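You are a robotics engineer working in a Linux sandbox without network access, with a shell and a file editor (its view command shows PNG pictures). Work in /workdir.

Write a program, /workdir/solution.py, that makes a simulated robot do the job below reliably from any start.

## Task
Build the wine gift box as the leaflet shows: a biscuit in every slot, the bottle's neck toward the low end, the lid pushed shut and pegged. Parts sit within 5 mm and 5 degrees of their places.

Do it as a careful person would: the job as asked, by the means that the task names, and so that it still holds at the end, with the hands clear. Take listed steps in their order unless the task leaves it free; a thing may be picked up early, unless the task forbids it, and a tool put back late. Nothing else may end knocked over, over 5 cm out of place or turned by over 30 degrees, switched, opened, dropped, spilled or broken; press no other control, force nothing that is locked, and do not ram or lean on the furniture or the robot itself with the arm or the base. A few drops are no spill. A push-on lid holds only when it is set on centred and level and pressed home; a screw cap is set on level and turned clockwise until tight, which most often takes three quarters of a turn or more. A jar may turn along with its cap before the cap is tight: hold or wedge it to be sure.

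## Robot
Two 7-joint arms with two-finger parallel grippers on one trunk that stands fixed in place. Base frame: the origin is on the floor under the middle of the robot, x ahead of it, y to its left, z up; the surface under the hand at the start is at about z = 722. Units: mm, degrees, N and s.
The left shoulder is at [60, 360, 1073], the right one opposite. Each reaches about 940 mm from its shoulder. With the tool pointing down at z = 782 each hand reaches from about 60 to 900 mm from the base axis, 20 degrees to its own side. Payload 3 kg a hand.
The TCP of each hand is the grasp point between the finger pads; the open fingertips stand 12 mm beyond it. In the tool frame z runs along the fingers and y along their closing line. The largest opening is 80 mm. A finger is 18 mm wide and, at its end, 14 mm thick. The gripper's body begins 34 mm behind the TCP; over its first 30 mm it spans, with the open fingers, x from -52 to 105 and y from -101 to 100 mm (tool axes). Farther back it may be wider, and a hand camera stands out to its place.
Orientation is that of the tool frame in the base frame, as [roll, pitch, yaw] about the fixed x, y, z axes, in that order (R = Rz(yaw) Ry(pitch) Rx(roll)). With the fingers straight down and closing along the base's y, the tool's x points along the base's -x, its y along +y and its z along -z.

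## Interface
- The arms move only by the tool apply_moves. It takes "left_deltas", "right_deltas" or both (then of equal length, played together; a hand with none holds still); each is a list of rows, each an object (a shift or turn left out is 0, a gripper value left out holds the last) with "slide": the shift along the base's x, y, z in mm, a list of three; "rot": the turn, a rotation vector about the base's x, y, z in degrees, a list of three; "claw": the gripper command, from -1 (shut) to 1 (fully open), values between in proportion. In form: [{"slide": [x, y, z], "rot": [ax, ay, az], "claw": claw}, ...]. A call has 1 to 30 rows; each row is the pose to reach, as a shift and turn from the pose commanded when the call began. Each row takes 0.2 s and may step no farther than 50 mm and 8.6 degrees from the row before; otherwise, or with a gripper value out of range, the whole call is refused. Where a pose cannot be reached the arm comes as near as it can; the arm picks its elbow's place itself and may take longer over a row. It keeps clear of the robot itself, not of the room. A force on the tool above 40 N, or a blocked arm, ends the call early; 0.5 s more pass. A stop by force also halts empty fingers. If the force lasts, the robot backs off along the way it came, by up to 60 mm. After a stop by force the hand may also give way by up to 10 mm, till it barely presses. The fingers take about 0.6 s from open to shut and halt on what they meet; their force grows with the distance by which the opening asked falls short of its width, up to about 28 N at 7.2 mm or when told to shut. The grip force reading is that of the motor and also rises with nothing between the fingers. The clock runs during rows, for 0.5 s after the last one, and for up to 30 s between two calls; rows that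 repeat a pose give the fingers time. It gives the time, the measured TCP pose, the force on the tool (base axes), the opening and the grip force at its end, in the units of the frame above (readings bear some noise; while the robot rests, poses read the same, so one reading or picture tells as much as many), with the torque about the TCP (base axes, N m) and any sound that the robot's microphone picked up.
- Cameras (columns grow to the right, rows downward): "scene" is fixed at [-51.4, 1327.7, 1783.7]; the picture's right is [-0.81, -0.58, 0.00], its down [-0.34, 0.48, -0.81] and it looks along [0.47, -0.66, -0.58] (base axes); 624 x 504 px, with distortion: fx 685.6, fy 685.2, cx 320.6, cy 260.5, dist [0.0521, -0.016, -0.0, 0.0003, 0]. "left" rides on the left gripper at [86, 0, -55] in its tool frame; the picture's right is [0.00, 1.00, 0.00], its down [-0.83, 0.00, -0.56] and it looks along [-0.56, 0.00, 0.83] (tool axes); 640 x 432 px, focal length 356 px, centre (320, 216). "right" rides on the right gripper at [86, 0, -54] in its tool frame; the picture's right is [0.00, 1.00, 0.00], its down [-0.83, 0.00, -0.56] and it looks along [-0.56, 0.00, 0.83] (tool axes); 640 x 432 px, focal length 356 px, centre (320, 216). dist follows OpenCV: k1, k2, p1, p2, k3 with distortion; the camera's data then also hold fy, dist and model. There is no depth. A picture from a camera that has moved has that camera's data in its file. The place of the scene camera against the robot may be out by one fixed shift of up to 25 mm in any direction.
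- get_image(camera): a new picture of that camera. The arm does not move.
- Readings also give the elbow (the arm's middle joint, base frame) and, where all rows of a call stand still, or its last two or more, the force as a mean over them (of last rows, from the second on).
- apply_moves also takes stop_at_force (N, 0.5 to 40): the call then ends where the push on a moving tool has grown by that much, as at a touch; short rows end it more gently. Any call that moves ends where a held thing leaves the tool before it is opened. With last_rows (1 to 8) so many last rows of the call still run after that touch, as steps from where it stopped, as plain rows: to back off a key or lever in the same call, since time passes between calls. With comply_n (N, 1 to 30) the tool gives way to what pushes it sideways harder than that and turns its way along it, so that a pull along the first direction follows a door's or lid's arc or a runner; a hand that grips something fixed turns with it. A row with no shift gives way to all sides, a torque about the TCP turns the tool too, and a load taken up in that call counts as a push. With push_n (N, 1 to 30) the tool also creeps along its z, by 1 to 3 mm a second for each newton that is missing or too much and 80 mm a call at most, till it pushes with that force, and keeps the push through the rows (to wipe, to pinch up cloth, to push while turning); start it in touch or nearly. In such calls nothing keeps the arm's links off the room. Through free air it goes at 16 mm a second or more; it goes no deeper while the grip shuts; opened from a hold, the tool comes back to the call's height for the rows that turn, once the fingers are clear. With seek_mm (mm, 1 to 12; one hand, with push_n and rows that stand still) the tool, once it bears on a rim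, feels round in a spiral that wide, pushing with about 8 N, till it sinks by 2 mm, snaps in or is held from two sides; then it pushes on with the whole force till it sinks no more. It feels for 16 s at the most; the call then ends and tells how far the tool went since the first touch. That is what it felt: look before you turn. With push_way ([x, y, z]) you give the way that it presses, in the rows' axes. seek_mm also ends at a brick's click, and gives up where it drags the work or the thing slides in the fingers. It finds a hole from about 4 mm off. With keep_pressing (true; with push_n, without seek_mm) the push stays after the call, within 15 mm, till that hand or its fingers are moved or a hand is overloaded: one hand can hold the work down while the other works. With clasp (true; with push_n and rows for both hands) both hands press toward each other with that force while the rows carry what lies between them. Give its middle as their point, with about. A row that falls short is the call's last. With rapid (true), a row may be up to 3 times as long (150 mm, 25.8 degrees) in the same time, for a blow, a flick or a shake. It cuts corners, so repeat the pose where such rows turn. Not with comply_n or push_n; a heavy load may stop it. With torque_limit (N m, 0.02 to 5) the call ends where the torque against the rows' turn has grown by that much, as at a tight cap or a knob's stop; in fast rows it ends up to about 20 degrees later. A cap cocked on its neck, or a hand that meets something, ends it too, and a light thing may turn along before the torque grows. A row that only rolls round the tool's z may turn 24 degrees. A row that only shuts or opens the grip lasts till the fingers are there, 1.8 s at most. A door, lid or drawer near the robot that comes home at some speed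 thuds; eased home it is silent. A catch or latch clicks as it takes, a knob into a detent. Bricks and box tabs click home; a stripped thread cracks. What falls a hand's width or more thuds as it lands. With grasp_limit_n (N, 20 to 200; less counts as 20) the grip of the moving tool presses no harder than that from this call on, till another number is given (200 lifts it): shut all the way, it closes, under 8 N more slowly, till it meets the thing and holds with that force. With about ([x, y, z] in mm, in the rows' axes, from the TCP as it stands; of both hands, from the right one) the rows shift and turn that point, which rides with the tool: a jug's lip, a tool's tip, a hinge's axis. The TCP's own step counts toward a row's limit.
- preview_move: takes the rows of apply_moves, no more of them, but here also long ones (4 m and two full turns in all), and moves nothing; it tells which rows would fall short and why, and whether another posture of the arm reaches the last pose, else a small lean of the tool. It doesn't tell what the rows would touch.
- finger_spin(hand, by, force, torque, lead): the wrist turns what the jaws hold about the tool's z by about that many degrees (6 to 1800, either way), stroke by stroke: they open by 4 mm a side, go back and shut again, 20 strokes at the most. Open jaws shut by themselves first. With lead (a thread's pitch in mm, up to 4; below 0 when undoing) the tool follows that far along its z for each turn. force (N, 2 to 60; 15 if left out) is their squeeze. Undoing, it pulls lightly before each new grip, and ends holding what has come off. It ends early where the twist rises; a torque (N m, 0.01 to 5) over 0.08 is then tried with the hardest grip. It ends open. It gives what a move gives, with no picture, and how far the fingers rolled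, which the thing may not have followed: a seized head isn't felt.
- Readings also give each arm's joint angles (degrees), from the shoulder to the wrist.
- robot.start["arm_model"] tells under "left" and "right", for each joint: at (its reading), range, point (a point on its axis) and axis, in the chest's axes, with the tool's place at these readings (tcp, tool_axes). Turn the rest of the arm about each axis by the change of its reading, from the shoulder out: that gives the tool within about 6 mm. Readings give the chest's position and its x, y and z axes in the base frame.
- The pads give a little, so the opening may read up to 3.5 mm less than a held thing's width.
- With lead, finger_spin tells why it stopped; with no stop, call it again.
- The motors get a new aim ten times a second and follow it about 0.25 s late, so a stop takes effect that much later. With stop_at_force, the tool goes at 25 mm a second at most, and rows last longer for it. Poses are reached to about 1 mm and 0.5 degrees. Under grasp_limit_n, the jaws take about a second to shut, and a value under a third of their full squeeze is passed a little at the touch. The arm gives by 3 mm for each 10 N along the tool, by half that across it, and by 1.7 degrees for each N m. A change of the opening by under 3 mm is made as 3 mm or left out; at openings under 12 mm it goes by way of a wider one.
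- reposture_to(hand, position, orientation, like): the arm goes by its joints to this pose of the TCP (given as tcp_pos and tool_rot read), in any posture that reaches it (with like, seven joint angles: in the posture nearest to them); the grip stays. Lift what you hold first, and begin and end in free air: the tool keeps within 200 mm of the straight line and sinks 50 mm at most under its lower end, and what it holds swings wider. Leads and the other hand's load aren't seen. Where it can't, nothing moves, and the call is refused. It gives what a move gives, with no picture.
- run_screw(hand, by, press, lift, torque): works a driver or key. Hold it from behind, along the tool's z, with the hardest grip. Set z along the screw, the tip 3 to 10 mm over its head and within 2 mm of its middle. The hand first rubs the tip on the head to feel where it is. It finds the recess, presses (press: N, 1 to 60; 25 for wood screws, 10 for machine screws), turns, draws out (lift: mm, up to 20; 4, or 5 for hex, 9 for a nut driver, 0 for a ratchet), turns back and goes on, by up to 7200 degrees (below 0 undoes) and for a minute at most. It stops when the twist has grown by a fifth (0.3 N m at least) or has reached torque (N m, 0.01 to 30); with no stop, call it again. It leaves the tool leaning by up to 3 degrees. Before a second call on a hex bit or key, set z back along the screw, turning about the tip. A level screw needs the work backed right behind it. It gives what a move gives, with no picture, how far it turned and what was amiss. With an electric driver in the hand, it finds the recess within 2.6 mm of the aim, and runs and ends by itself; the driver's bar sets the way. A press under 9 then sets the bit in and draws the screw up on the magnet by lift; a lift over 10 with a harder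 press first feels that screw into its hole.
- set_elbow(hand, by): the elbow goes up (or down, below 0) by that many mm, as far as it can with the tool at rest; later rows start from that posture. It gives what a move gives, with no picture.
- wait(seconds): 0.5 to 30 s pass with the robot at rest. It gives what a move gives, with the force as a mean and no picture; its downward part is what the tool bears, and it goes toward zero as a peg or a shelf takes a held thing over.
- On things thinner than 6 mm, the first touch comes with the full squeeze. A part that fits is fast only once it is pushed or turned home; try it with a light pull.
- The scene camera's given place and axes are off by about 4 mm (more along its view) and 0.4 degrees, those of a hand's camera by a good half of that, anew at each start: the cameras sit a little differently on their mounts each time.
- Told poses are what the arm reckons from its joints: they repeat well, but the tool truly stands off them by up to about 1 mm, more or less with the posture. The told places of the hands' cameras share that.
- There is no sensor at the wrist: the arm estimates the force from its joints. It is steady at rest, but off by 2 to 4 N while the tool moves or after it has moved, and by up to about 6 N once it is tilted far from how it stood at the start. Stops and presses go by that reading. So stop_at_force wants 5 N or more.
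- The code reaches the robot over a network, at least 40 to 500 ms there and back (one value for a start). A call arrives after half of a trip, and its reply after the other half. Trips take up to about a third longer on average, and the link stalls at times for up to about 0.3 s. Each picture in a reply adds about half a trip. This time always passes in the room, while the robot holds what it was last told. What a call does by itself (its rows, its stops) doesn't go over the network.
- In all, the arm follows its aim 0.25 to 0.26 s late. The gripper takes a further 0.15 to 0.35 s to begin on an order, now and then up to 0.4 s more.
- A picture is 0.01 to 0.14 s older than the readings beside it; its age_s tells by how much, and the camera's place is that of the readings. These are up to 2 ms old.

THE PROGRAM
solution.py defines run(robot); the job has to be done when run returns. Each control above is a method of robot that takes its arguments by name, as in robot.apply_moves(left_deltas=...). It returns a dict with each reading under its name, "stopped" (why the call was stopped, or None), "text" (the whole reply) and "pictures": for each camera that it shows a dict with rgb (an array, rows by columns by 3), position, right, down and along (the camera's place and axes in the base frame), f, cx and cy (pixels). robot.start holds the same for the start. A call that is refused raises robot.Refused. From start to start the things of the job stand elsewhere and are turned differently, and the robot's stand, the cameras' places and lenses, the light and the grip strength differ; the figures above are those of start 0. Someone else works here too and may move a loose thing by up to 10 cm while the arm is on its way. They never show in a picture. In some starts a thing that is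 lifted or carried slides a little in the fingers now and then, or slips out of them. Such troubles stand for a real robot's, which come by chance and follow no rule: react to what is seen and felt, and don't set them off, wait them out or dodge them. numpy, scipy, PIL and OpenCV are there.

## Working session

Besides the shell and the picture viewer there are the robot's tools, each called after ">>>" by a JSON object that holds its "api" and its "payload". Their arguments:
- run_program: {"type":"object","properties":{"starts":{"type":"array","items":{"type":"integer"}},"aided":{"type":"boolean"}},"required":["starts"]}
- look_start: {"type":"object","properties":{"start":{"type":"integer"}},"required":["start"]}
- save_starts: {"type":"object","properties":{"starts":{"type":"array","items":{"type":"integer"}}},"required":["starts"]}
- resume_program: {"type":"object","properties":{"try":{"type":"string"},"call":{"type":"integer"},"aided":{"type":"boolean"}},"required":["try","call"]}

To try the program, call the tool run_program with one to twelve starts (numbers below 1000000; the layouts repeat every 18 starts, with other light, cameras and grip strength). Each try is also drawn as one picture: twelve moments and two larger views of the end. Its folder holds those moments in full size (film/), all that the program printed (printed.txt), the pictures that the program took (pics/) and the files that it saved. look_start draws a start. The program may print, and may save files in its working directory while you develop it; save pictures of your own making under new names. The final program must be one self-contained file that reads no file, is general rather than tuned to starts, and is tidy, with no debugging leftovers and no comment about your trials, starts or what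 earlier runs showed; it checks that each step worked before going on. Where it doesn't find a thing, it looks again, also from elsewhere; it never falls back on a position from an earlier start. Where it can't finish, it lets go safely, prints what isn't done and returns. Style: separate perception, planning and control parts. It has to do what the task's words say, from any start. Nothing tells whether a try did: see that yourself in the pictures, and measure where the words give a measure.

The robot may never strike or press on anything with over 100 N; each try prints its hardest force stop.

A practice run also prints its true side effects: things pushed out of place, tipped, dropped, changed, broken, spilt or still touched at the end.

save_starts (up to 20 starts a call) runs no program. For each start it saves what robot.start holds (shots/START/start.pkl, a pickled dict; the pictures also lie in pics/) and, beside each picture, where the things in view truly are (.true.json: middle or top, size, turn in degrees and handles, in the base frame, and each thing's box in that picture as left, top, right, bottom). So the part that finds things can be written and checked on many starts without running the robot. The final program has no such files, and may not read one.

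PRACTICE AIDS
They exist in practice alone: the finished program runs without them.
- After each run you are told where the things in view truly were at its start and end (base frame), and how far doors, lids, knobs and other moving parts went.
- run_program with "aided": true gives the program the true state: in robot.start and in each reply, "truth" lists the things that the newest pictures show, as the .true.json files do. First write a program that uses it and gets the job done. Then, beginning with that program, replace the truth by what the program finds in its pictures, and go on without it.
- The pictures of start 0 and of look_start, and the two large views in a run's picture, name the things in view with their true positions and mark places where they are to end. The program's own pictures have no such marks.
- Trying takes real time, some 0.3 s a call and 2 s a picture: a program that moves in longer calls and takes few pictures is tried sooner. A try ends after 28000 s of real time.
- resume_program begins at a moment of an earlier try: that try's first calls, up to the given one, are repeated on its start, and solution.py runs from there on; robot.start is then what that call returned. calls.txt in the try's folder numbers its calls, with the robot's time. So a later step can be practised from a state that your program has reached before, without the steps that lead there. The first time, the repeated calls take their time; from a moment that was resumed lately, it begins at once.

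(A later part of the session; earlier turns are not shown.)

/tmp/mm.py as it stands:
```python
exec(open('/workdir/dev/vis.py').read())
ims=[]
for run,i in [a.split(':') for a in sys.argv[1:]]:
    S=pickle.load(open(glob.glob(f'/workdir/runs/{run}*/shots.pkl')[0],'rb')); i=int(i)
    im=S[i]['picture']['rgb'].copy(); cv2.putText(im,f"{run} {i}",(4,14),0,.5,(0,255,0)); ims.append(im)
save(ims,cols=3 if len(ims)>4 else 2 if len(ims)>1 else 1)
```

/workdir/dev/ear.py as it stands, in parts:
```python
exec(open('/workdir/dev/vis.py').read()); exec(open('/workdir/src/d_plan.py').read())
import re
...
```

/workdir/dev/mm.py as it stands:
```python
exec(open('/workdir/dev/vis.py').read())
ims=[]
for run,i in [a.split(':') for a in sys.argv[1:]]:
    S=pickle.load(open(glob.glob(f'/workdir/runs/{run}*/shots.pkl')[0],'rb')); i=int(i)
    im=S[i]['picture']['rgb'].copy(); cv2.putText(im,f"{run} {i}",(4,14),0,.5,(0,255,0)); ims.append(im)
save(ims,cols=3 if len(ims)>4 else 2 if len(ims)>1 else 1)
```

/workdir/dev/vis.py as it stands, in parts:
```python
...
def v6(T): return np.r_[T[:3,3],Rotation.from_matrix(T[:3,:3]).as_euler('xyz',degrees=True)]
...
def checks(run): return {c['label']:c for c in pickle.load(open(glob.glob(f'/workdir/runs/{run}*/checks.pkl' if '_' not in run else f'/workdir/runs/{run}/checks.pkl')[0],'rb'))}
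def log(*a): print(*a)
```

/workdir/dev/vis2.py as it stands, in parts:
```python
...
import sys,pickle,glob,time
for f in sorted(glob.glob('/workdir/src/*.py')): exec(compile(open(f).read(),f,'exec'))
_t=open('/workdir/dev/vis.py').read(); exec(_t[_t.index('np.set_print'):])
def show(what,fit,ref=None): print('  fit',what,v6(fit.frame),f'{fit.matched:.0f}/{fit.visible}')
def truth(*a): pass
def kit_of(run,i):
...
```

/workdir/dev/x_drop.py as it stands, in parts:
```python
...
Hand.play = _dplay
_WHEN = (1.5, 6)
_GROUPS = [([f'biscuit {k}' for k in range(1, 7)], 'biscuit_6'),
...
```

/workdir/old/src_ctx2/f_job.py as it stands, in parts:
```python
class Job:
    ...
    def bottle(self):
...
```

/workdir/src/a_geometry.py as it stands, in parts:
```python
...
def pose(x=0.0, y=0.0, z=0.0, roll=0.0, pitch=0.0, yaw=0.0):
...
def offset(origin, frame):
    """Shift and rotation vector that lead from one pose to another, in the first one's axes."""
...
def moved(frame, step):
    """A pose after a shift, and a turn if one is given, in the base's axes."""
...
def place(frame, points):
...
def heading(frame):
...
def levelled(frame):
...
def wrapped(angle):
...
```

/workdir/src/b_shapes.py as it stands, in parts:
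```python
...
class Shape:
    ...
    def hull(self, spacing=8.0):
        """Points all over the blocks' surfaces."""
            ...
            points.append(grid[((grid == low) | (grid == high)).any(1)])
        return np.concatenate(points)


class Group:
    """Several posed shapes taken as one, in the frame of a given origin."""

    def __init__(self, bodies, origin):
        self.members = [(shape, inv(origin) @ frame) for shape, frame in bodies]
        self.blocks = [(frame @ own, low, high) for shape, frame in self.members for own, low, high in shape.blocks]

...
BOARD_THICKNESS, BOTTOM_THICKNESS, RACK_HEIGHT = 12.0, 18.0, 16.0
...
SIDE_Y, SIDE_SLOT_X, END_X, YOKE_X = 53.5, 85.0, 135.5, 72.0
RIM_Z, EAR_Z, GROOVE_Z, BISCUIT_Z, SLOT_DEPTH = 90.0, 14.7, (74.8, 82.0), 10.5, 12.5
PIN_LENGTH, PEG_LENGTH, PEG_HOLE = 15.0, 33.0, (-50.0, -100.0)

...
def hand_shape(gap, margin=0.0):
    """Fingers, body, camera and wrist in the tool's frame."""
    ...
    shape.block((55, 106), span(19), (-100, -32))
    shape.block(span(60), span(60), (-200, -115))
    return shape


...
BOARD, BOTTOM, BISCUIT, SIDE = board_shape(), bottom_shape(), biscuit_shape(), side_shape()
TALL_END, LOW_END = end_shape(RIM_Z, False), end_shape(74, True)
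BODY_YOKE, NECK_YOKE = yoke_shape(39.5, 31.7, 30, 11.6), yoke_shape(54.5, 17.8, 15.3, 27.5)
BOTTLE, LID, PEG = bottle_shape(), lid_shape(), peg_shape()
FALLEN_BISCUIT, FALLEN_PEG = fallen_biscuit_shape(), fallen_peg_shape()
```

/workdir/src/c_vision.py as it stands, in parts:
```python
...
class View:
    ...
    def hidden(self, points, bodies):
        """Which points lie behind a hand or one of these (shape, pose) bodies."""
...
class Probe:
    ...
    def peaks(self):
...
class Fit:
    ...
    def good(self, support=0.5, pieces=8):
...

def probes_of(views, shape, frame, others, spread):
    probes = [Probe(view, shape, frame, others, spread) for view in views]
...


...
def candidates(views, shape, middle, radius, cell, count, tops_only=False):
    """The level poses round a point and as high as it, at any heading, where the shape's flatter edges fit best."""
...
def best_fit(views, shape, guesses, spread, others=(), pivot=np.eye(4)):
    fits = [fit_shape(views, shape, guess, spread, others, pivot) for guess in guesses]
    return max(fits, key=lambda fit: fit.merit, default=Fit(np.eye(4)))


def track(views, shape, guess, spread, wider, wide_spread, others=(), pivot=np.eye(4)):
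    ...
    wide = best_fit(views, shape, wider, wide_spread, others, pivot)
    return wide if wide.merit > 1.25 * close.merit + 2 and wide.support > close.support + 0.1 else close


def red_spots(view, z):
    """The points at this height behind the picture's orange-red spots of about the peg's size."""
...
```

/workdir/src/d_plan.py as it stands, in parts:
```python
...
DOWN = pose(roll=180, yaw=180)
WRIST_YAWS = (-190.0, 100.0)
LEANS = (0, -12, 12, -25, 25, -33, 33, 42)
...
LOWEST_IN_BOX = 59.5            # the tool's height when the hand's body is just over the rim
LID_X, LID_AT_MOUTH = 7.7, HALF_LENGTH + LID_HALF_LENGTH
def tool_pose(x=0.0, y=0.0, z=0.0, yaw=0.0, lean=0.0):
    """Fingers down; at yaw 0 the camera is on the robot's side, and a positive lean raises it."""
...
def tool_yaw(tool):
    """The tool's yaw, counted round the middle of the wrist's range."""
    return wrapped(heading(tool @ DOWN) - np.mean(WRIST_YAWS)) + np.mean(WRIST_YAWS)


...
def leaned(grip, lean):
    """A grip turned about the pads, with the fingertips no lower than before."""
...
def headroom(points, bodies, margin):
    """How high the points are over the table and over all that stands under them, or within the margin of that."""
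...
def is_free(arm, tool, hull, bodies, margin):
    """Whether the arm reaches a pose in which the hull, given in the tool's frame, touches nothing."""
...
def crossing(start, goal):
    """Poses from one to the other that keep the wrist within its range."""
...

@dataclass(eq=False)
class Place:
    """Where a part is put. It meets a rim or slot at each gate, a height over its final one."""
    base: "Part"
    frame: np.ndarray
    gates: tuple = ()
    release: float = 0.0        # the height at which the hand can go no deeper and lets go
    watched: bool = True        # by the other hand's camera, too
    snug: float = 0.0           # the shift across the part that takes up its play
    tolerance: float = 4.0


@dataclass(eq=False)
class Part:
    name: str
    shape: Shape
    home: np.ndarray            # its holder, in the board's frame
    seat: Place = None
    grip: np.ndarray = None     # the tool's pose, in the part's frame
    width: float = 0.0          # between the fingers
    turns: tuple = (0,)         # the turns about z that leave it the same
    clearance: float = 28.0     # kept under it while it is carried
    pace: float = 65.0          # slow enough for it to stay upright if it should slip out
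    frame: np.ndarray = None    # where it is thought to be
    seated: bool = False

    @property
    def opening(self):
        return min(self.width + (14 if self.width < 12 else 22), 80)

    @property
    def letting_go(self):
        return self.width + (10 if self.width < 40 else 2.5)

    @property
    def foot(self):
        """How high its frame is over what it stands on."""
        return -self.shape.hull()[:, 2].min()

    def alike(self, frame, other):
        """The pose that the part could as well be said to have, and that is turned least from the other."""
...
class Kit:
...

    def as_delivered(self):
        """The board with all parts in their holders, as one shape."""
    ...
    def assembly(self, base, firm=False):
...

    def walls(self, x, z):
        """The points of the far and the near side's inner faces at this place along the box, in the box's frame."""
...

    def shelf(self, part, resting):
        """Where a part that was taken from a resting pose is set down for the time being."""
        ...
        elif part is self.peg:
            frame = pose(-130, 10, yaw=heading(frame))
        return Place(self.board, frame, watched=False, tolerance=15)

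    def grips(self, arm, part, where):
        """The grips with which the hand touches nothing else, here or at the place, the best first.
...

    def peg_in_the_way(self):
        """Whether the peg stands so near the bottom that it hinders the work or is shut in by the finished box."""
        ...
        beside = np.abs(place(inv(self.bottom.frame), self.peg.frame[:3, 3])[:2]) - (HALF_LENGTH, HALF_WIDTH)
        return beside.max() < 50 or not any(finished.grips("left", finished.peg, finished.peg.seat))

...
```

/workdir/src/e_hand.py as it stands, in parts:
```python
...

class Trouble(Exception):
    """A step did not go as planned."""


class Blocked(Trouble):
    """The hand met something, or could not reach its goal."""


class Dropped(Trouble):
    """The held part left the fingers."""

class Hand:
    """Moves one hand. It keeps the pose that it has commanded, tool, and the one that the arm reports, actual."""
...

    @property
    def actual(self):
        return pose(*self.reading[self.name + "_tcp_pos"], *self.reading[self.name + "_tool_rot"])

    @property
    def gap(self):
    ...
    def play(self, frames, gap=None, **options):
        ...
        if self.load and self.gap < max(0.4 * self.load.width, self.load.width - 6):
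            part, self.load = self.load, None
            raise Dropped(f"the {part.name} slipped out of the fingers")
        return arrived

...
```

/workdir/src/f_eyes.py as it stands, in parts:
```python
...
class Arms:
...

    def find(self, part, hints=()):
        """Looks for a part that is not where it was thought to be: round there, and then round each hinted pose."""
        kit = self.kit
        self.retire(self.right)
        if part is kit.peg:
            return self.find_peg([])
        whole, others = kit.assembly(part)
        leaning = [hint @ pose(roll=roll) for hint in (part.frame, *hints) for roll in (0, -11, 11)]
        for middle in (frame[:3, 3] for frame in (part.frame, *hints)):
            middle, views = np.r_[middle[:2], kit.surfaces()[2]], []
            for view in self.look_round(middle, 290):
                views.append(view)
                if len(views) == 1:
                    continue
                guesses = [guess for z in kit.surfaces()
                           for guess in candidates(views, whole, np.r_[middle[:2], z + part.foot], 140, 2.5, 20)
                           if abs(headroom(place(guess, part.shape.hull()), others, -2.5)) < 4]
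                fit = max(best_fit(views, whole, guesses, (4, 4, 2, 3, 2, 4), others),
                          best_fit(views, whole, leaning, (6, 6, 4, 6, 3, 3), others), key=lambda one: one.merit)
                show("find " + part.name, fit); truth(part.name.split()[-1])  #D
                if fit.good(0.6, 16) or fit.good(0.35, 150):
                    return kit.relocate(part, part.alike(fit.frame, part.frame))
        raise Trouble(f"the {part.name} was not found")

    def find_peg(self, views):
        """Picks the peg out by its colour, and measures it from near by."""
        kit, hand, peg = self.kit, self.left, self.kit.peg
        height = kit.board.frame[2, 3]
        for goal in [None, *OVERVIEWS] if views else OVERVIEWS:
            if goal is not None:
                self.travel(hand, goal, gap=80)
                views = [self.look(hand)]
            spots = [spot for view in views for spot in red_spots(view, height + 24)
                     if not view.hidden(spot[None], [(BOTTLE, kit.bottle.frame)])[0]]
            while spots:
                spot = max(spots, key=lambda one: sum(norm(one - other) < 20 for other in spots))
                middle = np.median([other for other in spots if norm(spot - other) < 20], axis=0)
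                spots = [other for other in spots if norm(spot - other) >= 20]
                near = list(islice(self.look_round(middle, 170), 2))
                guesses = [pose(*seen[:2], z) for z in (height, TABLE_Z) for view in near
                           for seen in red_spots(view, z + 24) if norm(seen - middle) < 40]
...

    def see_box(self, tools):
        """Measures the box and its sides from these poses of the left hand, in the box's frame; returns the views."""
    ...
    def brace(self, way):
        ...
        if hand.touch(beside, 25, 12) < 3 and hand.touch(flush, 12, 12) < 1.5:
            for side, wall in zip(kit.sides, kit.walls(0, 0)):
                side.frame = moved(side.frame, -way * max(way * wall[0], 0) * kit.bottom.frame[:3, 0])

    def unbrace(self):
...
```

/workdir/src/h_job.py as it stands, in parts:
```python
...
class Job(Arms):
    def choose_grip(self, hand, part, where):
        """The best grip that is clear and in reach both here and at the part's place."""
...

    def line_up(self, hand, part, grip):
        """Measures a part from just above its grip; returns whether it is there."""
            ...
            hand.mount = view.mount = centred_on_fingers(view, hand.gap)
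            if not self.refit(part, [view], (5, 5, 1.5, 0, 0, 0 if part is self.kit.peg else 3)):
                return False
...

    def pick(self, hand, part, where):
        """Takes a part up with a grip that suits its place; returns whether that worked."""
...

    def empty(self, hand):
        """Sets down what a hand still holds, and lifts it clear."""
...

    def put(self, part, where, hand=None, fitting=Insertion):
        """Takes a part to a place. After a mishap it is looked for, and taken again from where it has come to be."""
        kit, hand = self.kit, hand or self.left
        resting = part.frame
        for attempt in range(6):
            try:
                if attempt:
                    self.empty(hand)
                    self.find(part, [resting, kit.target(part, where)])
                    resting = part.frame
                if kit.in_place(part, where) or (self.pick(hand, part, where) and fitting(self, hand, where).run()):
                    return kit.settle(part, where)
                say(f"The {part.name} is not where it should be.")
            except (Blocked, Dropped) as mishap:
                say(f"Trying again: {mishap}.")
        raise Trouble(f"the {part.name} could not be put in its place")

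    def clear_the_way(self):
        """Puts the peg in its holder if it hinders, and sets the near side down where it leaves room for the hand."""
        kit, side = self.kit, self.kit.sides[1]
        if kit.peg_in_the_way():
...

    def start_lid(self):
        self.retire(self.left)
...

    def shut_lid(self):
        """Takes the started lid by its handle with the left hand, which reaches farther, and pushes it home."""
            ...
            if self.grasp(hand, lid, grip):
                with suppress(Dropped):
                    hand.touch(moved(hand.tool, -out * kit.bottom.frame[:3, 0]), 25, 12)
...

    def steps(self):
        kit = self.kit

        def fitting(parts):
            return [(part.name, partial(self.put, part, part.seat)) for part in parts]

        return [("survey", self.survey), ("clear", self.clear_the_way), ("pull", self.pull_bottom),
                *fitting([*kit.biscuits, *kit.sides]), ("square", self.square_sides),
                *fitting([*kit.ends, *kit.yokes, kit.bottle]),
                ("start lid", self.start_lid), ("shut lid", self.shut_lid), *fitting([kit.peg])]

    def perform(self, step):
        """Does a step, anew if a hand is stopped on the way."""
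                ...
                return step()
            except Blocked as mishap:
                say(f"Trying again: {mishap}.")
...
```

```bash
cd /workdir; cat > dev/ed.py <<'EOF'
def sub(f,a,b,n=1):
    f='/workdir/src/'+f; s=open(f).read(); assert s.count(a)>=1,(f,a); assert n!=1 or s.count(a)==1,(f,a,s.count(a)); open(f,'w').write(s.replace(a,b))
def between(f,a,b,new):
    f='/workdir/src/'+f; s=open(f).read(); assert s.count(a)==1,(f,a,s.count(a)); i=s.index(a); j=s.index(b,i) if b else len(s); open(f,'w').write(s[:i]+new+s[j:])
EOF
python3 - <<'EOF'
exec(open('/workdir/dev/ed.py').read())
sub('b_shapes.py','(-200, -115)','(-270, -115)')
sub('b_shapes.py','''        return np.concatenate(points)


class Group''','''        return np.concatenate(points)

    @property
    def foot(self):
        """How high its frame is over what it stands on."""
        return -min(low[2] for _, low, _ in self.blocks)


class Group''')
f='d_plan.py'
sub(f,'wrapped(heading(tool @ DOWN) - np.mean(WRIST_YAWS))','wrapped(heading(tool @ pose(yaw=90)) - 90 - np.mean(WRIST_YAWS))')
between(f,'''@dataclass(eq=False)
class Part:''','''    def as_delivered''','''@dataclass
class Stance:
    """One way for a part to rest, and how it then looks and is taken."""
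    shape: Shape
    grip: np.ndarray = None     # the tool's pose, in the part's frame
    width: float = 0.0          # between the fingers
    turns: tuple = (0,)         # the turns about z that leave it the same
    upright: np.ndarray = None  # of a fallen part, the frame that it has when it stands


@dataclass(eq=False)
class Part:
    name: str
    home: np.ndarray            # its holder, in the board's frame
    stances: list               # standing, and fallen over if it can be stood up again
    seat: Place = None
    clearance: float = 28.0     # kept under it while it is carried
    pace: float = 65.0          # slow enough for it to stay upright if it should slip out
    easing: float = 10.0        # how far the fingers open to let it go
    frame: np.ndarray = None    # where it is thought to be
    fallen: bool = False
    seated: bool = False

    stance = property(lambda self: self.stances[self.fallen])
    shape = property(lambda self: self.stance.shape)
    width = property(lambda self: self.stance.width)
    opening = property(lambda self: min(self.width + (14 if self.width < 12 else 22), 80))
    letting_go = property(lambda self: self.width + self.easing)

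    def alike(self, frame, other):
        """The pose that the part could as well be said to have, and that is turned least from the other."""
        frames = (frame @ pose(yaw=turn) for turn in self.stance.turns)
        return min(frames, key=lambda one: norm(offset(other, one)[3:]))


class Kit:
    """The parts, in the leaflet's order, and what is known of them."""

    def __init__(self):
        both = (0, 180)
        self.board = Part("board", pose(), [Stance(BOARD)])
        self.bottom = box = Part("bottom", pose(75, 0, BOTTOM_THICKNESS, yaw=-90), [Stance(BOTTOM, turns=both)])
        slots = [(SIDE_SLOT_X, SIDE_Y, 180), (END_X, 0, 90), (SIDE_SLOT_X, -SIDE_Y, 0),
                 (-SIDE_SLOT_X, SIDE_Y, 180), (-END_X, 0, 90), (-SIDE_SLOT_X, -SIDE_Y, 180)]
        stances = [Stance(BISCUIT, tool_pose(z=15), 4, both),
                   Stance(FALLEN_BISCUIT, tool_pose(z=10.3), 56, both, pose(pitch=-90) @ pose(yaw=90))]
        self.biscuits = [
            Part(f"biscuit {k + 1}", pose(-50, 34 * k - 55, 15.2), stances,
                 Place(box, pose(x, y, -1, yaw=yaw), (SLOT_DEPTH,), watched=False), clearance=9, pace=45)
            for k, (x, y, yaw) in enumerate(slots)]
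        self.sides = [
            Part(name, pose(0, home), [Stance(SIDE, tool_pose(0, -1.25, 80), 17.5)],
                 Place(box, seat, (BISCUIT_Z,), snug=-1.1, tolerance=7), clearance=38)
            for name, home, seat in (("far side", 250.3, pose(0, SIDE_Y, yaw=180)),
                                     ("near side", 195.3, pose(0, -SIDE_Y)))]
        self.ends = [
            Part(name, pose(75 * way, 308), [Stance(shape, tool_pose(z=height), 15, both)],
                 Place(box, pose(END_X * way, yaw=90), (RIM_Z, BISCUIT_Z)))
            for name, shape, way, height in (("tall end", TALL_END, -1, 84), ("low end", LOW_END, 1, 68))]
        self.yokes = [
            Part(name, pose(75 * way, 365), [Stance(shape, tool_pose(x, 0, height), 9, both)],
                 Place(box, pose(YOKE_X * way, yaw=90), (RIM_Z, RIM_Z - EAR_Z), LOWEST_IN_BOX - height))
            for name, shape, way, x, height in (("body yoke", BODY_YOKE, -1, -33, 41),
                                                ("neck yoke", NECK_YOKE, 1, -28, 57))]
        self.bottle = Part("bottle", pose(0, -215, 35), [Stance(BOTTLE, tool_pose(-42, 0, 8), 57)],
                           Place(box, pose(1.5, 0, 40.4), (78,), 34), easing=2.5)
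        self.lid = Part("lid", pose(0, -335, 14), [Stance(LID, tool_pose(66, 0, 21), 18)],
                        Place(box, pose(LID_X, 0, GROOVE_Z[0])))
        stances = [Stance(PEG, tool_pose(z=31), 15.8, (0, -30, 30, -60, 60, -90, 90, -120, -150, 180)),
                   Stance(FALLEN_PEG, tool_pose(z=5.6), 15.8, upright=pose(PEG_HEAD, pitch=-90))]
        self.peg = Part("peg", pose(*PEG_HOLE, RACK_HEIGHT - PIN_LENGTH), stances,
                        Place(box, pose(END_X, 0, GROOVE_Z[0] + 6 - PIN_LENGTH, yaw=90), (PIN_LENGTH,)), clearance=14)
        self.peg_holder = Place(self.board, self.peg.home, (PIN_LENGTH,), watched=False)
        self.lid_started = Place(box, pose(LID_AT_MOUTH - 118, 0, GROOVE_Z[0]), tolerance=20)
        self.order = [*self.biscuits, *self.sides, *self.ends, *self.yokes, self.bottle, self.lid, self.peg]
        self.parts = [self.board, self.bottom, *self.order]

''')
sub('b_shapes.py','PIN_LENGTH, PEG_LENGTH, PEG_HOLE = 15.0, 33.0, (-50.0, -100.0)','PIN_LENGTH, PEG_HEAD, PEG_LENGTH, PEG_HOLE = 15.0, 24.0, 33.0, (-50.0, -100.0)')
sub(f,'frame = pose(-130, 10, yaw=heading(frame))','frame = pose(-130, 10, part.shape.foot, yaw=heading(frame))')
between(f,'    def grips(self','    def peg_in_the_way','''    def perches(self, part):
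        """Places on top of the sides where a fallen part can be stood up: only so high can the hand lie level."""
        height = RIM_Z + part.stances[0].shape.foot
        return [Place(side, pose(x, -1, height, yaw=yaw) @ inv(part.stance.upright), watched=False)
                for side, x, yaw in product(self.sides, (-40, 40, -125, 125), (0, 90, 180, 270))]

    def grips(self, arm, part, places):
        """The grips with which the hand touches nothing else, here or at one of the places, the best first.

        Each comes with its place and with the part's pose, named so that the grip is the same at the place.
        The last ones are shallower, or leave it to the sense of touch whether there is room.
        """
        taking, leaving = hand_shape(part.opening).hull(), hand_shape(part.letting_go).hull()
        bodies, turns, margin = self.bodies(part), part.stance.turns, -0.5 if part is self.bottle else 1.5
        flips = (0, 180) if len(turns) == 1 else (0,)
        for back, slack, lean, turn, flip in product((0, 5, 10), (0, 3), LEANS, turns, flips):
            grip = leaned(part.stance.grip @ pose(yaw=flip), lean) @ pose(z=-back)
            if is_free(arm, moved(part.frame @ pose(yaw=turn) @ grip, slack * Z), taking, bodies, 1.5):
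                for where, spin in product(places, turns):
                    goal = moved(where.base.frame @ where.frame, (where.release + slack) * Z)
                    if is_free(arm, goal @ pose(yaw=spin) @ grip, leaving, bodies, margin):
                        yield where, part.frame @ pose(yaw=turn - spin), pose(yaw=spin) @ grip

''')
sub(f,'''        return beside.max() < 50 or not any(finished.grips("left", finished.peg, finished.peg.seat))''','''        return beside.max() < 50 or not any(finished.grips("left", finished.peg, [finished.peg.seat]))''')
sub(f,'''    def shelf(self''','''    def flush(self, way):
        """Notes that the sides, with the yokes in them, stand out no longer at the tall end (-1) or the low end (1)."""
        for side, wall in zip(self.sides, self.walls(0, 0)):
            side.frame = moved(side.frame, -way * max(way * wall[0], 0) * self.bottom.frame[:3, 0])
        for yoke in self.yokes:
            if yoke.seated:
                self.settle(yoke, yoke.seat)

    def shelf(self''')
f='e_hand.py'
between(f,'class Trouble','class Hand','''class Trouble(Exception):
    """The job cannot go on."""


class Mishap(Trouble):
    """A step went wrong in a way that another try may mend."""


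''')
sub(f,'''            part, self.load = self.load, None
            raise Dropped(''','''            part, self.load = self.load, None
            part.frame = levelled(part.frame)
            raise Mishap(''')
for f in ('e_hand.py','f_eyes.py','g_fitting.py'): sub(f,'Blocked','Mishap',0)
f='f_eyes.py'
sub(f,'''            for side, wall in zip(kit.sides, kit.walls(0, 0)):
                side.frame = moved(side.frame, -way * max(way * wall[0], 0) * kit.bottom.frame[:3, 0])
''','''            kit.flush(way)
''')
between(f,'    def find(self','    def see_box','''    def find(self, part, hints=()):
        """Looks for a part that is not where it was thought to be: round there, and then round each hinted pose."""
        kit = self.kit
        self.retire(self.right)
        if part is kit.peg:
            return self.find_peg([])
        part.fallen = False
        whole, others = kit.assembly(part)
        shapes = [whole, *(stance.shape for stance in part.stances[1:])]
        leaning = [hint @ pose(roll=roll) for hint in (part.frame, *hints) for roll in (0, -11, 11)]
        for middle in (frame[:3, 3] for frame in (part.frame, *hints)):
            views = []
            for view in self.look_round(np.r_[middle[:2], kit.surfaces()[2]], 290):
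                views.append(view)
                if len(views) == 1:
                    continue
                fits = [best_fit(views, shape, kit.resting_poses(views, shape, stance.shape, middle, others),
                                 (4, 4, 4, 3, 2, 4), others) for shape, stance in zip(shapes, part.stances)]
                fits[0] = max(fits[0], best_fit(views, whole, leaning, (6, 6, 4, 6, 3, 3), others), key=merit)
                for fit in fits: show("find " + part.name, fit)  #D
                truth(part.name.split()[-1])  #D
                fit = max(fits, key=merit)
                if fit.good(0.6, 16) or fit.good(0.35, 150):
                    part.fallen = fit is not fits[0]
                    return kit.relocate(part, part.alike(fit.frame, part.frame))
        raise Trouble(f"the {part.name} was not found")

    def find_peg(self, views):
        """Picks the peg out by its colour, and measures it from near by."""
        kit, hand, peg = self.kit, self.left, self.kit.peg
        for goal in [None, *OVERVIEWS] if views else OVERVIEWS:
            if goal is not None:
                self.travel(hand, goal, gap=80)
                views = [self.look(hand)]
            spots = [spot for view in views for spot in red_spots(view, kit.board.frame[2, 3] + PEG_HEAD)
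                     if not view.hidden(spot[None], [(BOTTLE, kit.bottle.frame)])[0]]
            while spots:
                spot = max(spots, key=lambda one: sum(norm(one - other) < 20 for other in spots))
                middle = np.median([other for other in spots if norm(spot - other) < 20], axis=0)
                spots = [other for other in spots if norm(spot - other) >= 20]
                near = list(islice(self.look_round(middle, 170), 2))
                standing, lying = peg_fits(near, middle, kit.surfaces(), kit.bodies(peg))
                show("peg", standing); show("peg lying", lying); truth("peg")  #D
                fit = max(standing, lying, key=merit)
                if fit.good(0.55, 12):
                    peg.frame, peg.fallen = fit.frame, fit is lying
                    return
        raise Trouble("the peg was not found")

''')
f='h_job.py'
between(f,'    def choose_grip','    def line_up','''    def choose_grip(self, hand, part, places):
        """The best grip that is clear and in reach both here and at one of the places, and that place."""
        for where, frame, grip in islice(self.kit.grips(hand.name, part, places), 40):
            taking, leaving = frame @ grip, self.kit.target(part, where, where.release) @ grip
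            above = [moved(tool, 100 * Z) for tool in (taking, leaving)]
            if hand.reaches([*crossing(hand.tool, above[0])[1:], taking, *crossing(*above), leaving]):
                part.frame = frame
                return grip, where
        raise Mishap(f"there is no way to take the {part.name}")

''')
sub(f,'(5, 5, 1.5, 0, 0, 0 if part is self.kit.peg else 3)','(5, 5, 1.5, 0, 0, 0 if part.shape is PEG else 3)')
between(f,'    def pick(','    def empty','''    def pick(self, hand, part, places):
        """Takes a part up with a grip that suits one of the places; returns that place."""
        self.retire(self.right if hand is self.left else self.left)
        grip, where = self.choose_grip(hand, part, places)
        log("grip", part.name, v6(part.frame @ grip @ DOWN), v6(where.base.frame @ where.frame @ grip @ DOWN))  #D
        if not (self.line_up(hand, part, grip) and self.grasp(hand, part, grip)):
            raise Mishap(f"the {part.name} is not where it was thought to be")
        part.seated = False
        hand.rise(25, speed=45)
        return where

    def stand_up(self, hand, part):
        """Stands a fallen part on top of a side, from where it can be taken as usual."""
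        Insertion(self, hand, self.pick(hand, part, self.kit.perches(part))).set_down()
        part.frame, part.fallen = part.frame @ part.stance.upright, False

''')
between(f,'    def put(','    def clear_the_way','''    def put(self, part, where, hand=None, fitting=Insertion):
        """Takes a part to a place. After a mishap it is looked for, and taken again from where it has come to be."""
        kit, hand = self.kit, hand or self.left
        resting = part.frame
        for attempt in range(6):
            try:
                if attempt:
                    self.empty(hand)
                    self.find(part, [resting, kit.target(part, where)])
                    resting = part.frame
                if part.fallen:
                    self.stand_up(hand, part)
                if kit.in_place(part, where) or fitting(self, hand, self.pick(hand, part, [where])).run():
                    return kit.settle(part, where)
                say(f"Trying again: the {part.name} is not seen in its place.")
            except Mishap as mishap:
                say(f"Trying again: {mishap}.")
        raise Trouble(f"the {part.name} could not be put in its place")

''')
between(f,'    def start_lid','    def shut_lid','''    def fill(self, part):
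        """Puts a part between the sides."""
        self.square_sides()
        self.put(part, part.seat)

''')
sub(f,'with suppress(Dropped):','with suppress(Mishap):')
between(f,'    def steps(','    def perform','''    def steps(self):
        kit = self.kit
        return [("survey", self.survey), ("clear", self.clear_the_way), ("pull", self.pull_bottom),
                *((part.name, partial(self.put, part, part.seat)) for part in (*kit.biscuits, *kit.sides)),
                *((part.name, partial(self.fill, part)) for part in (*kit.ends, *kit.yokes, kit.bottle)),
                ("start lid", partial(self.put, kit.lid, kit.lid_started, self.right, LidFeed)),
                ("shut lid", self.shut_lid), ("peg", partial(self.put, kit.peg, kit.peg.seat))]

''')
sub(f,'except Blocked as','except Mishap as')
f='c_vision.py'
sub(f,'''    @property
    def merit(self):
        return self.matched * self.support

''','')
sub(f,'''def probes_of(''','''def merit(fit):
    return fit.matched * fit.support


def probes_of(''')
sub(f,'key=lambda fit: fit.merit','key=merit')
sub(f,'wide.merit > 1.25 * close.merit + 2','merit(wide) > 1.25 * merit(close) + 2')
s=open('/workdir/src/'+f).read()
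open('/workdir/src/'+f,'w').write(s.rstrip('\n')+'''


def peg_fits(views, middle, surfaces, others):
    """The best fits of a standing and of a lying peg to the red spots round a point."""
    def heads(height):
        return [spot for z in surfaces for view in views for spot in red_spots(view, z + height)
                if norm(spot - middle) < 45]

    standing = [pose(*(spot - PEG_HEAD * Z)) for spot in heads(PEG_HEAD)]
    lying = [pose(*spot, yaw=yaw) for spot in heads(FALLEN_PEG.foot) for yaw in range(0, 360, 30)]
    return (best_fit(views, PEG, standing, (5, 5, 4, 0, 0, 0), others),
            best_fit(views, FALLEN_PEG, lying, (5, 5, 2, 0, 0, 18), others))


''')
sub('d_plan.py','''    def walls(self''','''    def resting_poses(self, views, whole, shape, middle, others):
        """The likely poses round a point of a whole that rests on this shape, on a surface or on the low holders."""
        return [guess for z in self.surfaces()
                for guess in candidates(views, whole, np.r_[middle[:2], z + shape.foot], 140, 2.5, 20)
                if -4 < headroom(place(guess, shape.hull()), others, -2.5) < 20]

    def walls(self''')
EOF
grep -n 'merit\|\.foot\|Dropped\|\.turns\|\.grip' src/*.py | cut -c1-150; cat > /tmp/t.py <<'EOF'
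exec(open('/workdir/dev/vis2.py').read())
T=tool_pose(1,2,3,-150,30); print(tool_yaw(T),tool_yaw(tool_pose(0,0,0,80,90)),tool_yaw(tool_pose(0,0,0,170,-90)))
for run,i,n,fr in (('026_start41',27,1,pose(764.8,49.8,753.6,yaw=85)),('026_start42',20,0,pose(705.4,115.3,752.2,yaw=-112))):
    k,V,S=kit_of(run,i); p=k.biscuits[n]; p.fallen=True; p.frame=fr; t=time.time()
    for w,f,g in islice(k.grips('left',p,k.perches(p)),8): print(v6(f@g@DOWN),'->',(lambda T:(T[:3,3],'z',T[:3,2],'cam',T[:3,0]))(k.target(p,w)@g))
    print(time.time()-t)
# pegs in stored surveys
import os
for d in sorted(glob.glob('/workdir/runs/025*')):
    run=d.split('/')[-1]; V,S=views(run); C=checks(run); c=C['survey']
    i=max(j for j,s in enumerate(S) if s['call']<=c['call'] and s['hand']=='left')
    k=Kit()
    for p in k.parts: p.frame=np.array(c['state']['parts'][p.name][0])
    t=time.time(); a,b=peg_fits(V[i-1:i+1],k.peg.frame[:3,3]+24*Z,k.surfaces(),k.bodies(k.peg))
    print(run,a.frame[:3,3]-k.peg.frame[:3,3],f'{a.matched:.0f}/{a.visible} {b.matched:.0f}/{b.visible}',round(time.time()-t,1))
EOF
python3 /tmp/t.py
```

```text
src/c_vision.py:119:        merit = self.peaks() * np.exp(-0.5 * (self.steps / (0.7 * window)) ** 2) * (np.abs(self.steps) <= window)
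src/c_vision.py:120:        rows, best = np.arange(self.count), np.clip(merit.argmax(1), 1, len(self.steps) - 2)
src/c_vision.py:123:        return self.steps[best] + fraction * PROFILE_STEP, self.strength[rows, best] * (merit.max(1) > 0)
src/c_vision.py:143:def merit(fit):
src/c_vision.py:294:    return max(fits, key=merit, default=Fit(np.eye(4)))
src/c_vision.py:303:    return wide if merit(wide) > 1.25 * merit(close) + 2 and wide.support > close.support + 0.1 else close
src/c_vision.py:329:    lying = [pose(*spot, yaw=yaw) for spot in heads(FALLEN_PEG.foot) for yaw in range(0, 360, 30)]
src/d_plan.py:124:        frames = (frame @ pose(yaw=turn) for turn in self.stance.turns)
src/d_plan.py:207:                for guess in candidates(views, whole, np.r_[middle[:2], z + shape.foot], 140, 2.5, 20)
src/d_plan.py:259:            frame = pose(-130, 10, part.shape.foot, yaw=heading(frame))
src/d_plan.py:264:        height = RIM_Z + part.stances[0].shape.foot
src/d_plan.py:275:        bodies, turns, margin = self.bodies(part), part.stance.turns, -0.5 if part is self.bottle else 1.5
src/d_plan.py:278:            grip = leaned(part.stance.grip @ pose(yaw=flip), lean) @ pose(z=-back)
src/d_plan.py:293:        return beside.max() < 50 or not any(finished.grips("left", finished.peg, [finished.peg.seat]))
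src/f_eyes.py:151:                fits[0] = max(fits[0], best_fit(views, whole, leaning, (6, 6, 4, 6, 3, 3), others), key=merit)
src/f_eyes.py:154:                fit = max(fits, key=merit)
src/f_eyes.py:176:                fit = max(standing, lying, key=merit)
src/h_job.py:8:        for where, frame, grip in islice(self.kit.grips(hand.name, part, places), 40):
-150.0 80.0 -190.0
[764.8  49.8 763.9   0.    0.   85. ] -> (array([685.17, 428.89, 835.19]), 'z', array([0., 1., 0.]), 'cam', array([ 0., -0.,  1.]))
[764.8  49.8 763.9   0.    0.   85. ] -> (array([765.17, 428.78, 835.19]), 'z', array([0., 1., 0.]), 'cam', array([ 0., -0.,  1.]))
[764.8  49.8 763.9   0.    0.   85. ] -> (array([600.17, 429.  , 835.19]), 'z', array([0., 1., 0.]), 'cam', array([ 0., -0.,  1.]))
[764.8  49.8 763.9   0.    0.   85. ] -> (array([589.88, 439.31, 835.19]), 'z', array([ 1., -0., -0.]), 'cam', array([ 0., -0.,  1.]))
[764.8  49.8 763.9   0.    0.   85. ] -> (array([589.88, 439.31, 835.19]), 'z', array([ 1., -0., -0.]), 'cam', array([-0.,  0., -1.]))
[764.8  49.8 763.9   0.    0.   85. ] -> (array([556.07, 679.14, 823.19]), 'z', array([ 0., -1., -0.]), 'cam', array([ 0., -0.,  1.]))
[764.8  49.8 763.9   0.    0.   85. ] -> (array([545.77, 668.83, 823.19]), 'z', array([ 1.,  0., -0.]), 'cam', array([ 0., -0.,  1.]))
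[764.8  49.8 763.9   0.    0.  -95. ] -> (array([685.17, 428.89, 835.19]), 'z', array([0., 1., 0.]), 'cam', array([ 0., -0.,  1.]))
0.48181605339050293
[ 705.4  115.3  762.5    0.     0.  -112. ] -> (array([684.14, 428.56, 834.29]), 'z', array([-0.,  1.,  0.]), 'cam', array([ 0., -0.,  1.]))
[ 705.4  115.3  762.5    0.     0.  -112. ] -> (array([764.14, 428.63, 834.29]), 'z', array([-0.,  1.,  0.]), 'cam', array([ 0., -0.,  1.]))
[ 705.4  115.3  762.5    0.     0.  -112. ] -> (array([599.14, 428.49, 834.29]), 'z', array([-0.,  1.,  0.]), 'cam', array([ 0., -0.,  1.]))
[ 705.4  115.3  762.5    0.     0.  -112. ] -> (array([588.83, 438.78, 834.29]), 'z', array([ 1.,  0., -0.]), 'cam', array([ 0., -0.,  1.]))
[ 705.4  115.3  762.5    0.     0.  -112. ] -> (array([588.83, 438.78, 834.29]), 'z', array([ 1.,  0., -0.]), 'cam', array([-0.,  0., -1.]))
[ 705.4  115.3  762.5    0.     0.  -112. ] -> (array([553.9 , 678.08, 822.29]), 'z', array([ 0.01, -1.  , -0.  ]), 'cam', array([ 0., -0.,  1.]))
[ 705.4  115.3  762.5    0.     0.  -112. ] -> (array([543.68, 667.71, 822.29]), 'z', array([ 1.  ,  0.01, -0.  ]), 'cam', array([ 0., -0.,  1.]))
[705.4 115.3 762.5   0.    0.   68. ] -> (array([684.14, 428.56, 834.29]), 'z', array([-0.,  1.,  0.]), 'cam', array([ 0., -0.,  1.]))
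0.547128438949585
025_start26 [0. 0. 0.] 32/41 21/44 5.6
025_start27 [0. 0. 0.] 34/41 20/44 5.4
025_start28 [0. 0. 0.] 34/41 21/44 4.8
025_start29 [0. 0. 0.] 35/41 23/44 4.1
025_start30 [0. 0. 0.] 36/42 21/44 4.1
025_start31 [0. 0. 0.] 35/41 20/37 4.1
025_start32 [0. 0. 0.] 37/41 19/44 5.5
025_start33 [0. 0. 0.] 33/41 23/43 5.2
025_start34 [0. 0. 0.] 36/41 20/44 4.2
025_start35 [0. 0. 0.] 34/41 20/44 4.1
025_start36 [0. 0. 0.] 33/41 23/44 4.0
025_start37 [0. 0. 0.] 38/42 24/44 4.4
```

```bash
cd /workdir; python3 - <<'EOF'
exec(open('/workdir/dev/ed.py').read())
f='c_vision.py'
sub(f,'merit = self.peaks()','worth = self.peaks()'); sub(f,'merit.argmax','worth.argmax'); sub(f,'merit.max','worth.max')
s=open('dev/x_drop.py').read(); s=s[:s.index('_WHEN = (1.5')]
open('dev/x_drop_core.py','w').write(s)
open('dev/x_drop.py','w').write(s+"_WHEN = (1.5, 5)\n_GROUPS = [([f'biscuit {k}' for k in range(1, 7)], 'biscuit_6')]\n")
EOF
python3 dev/build.py extra dev/x_drop.py
```

```text
1932 lines
```

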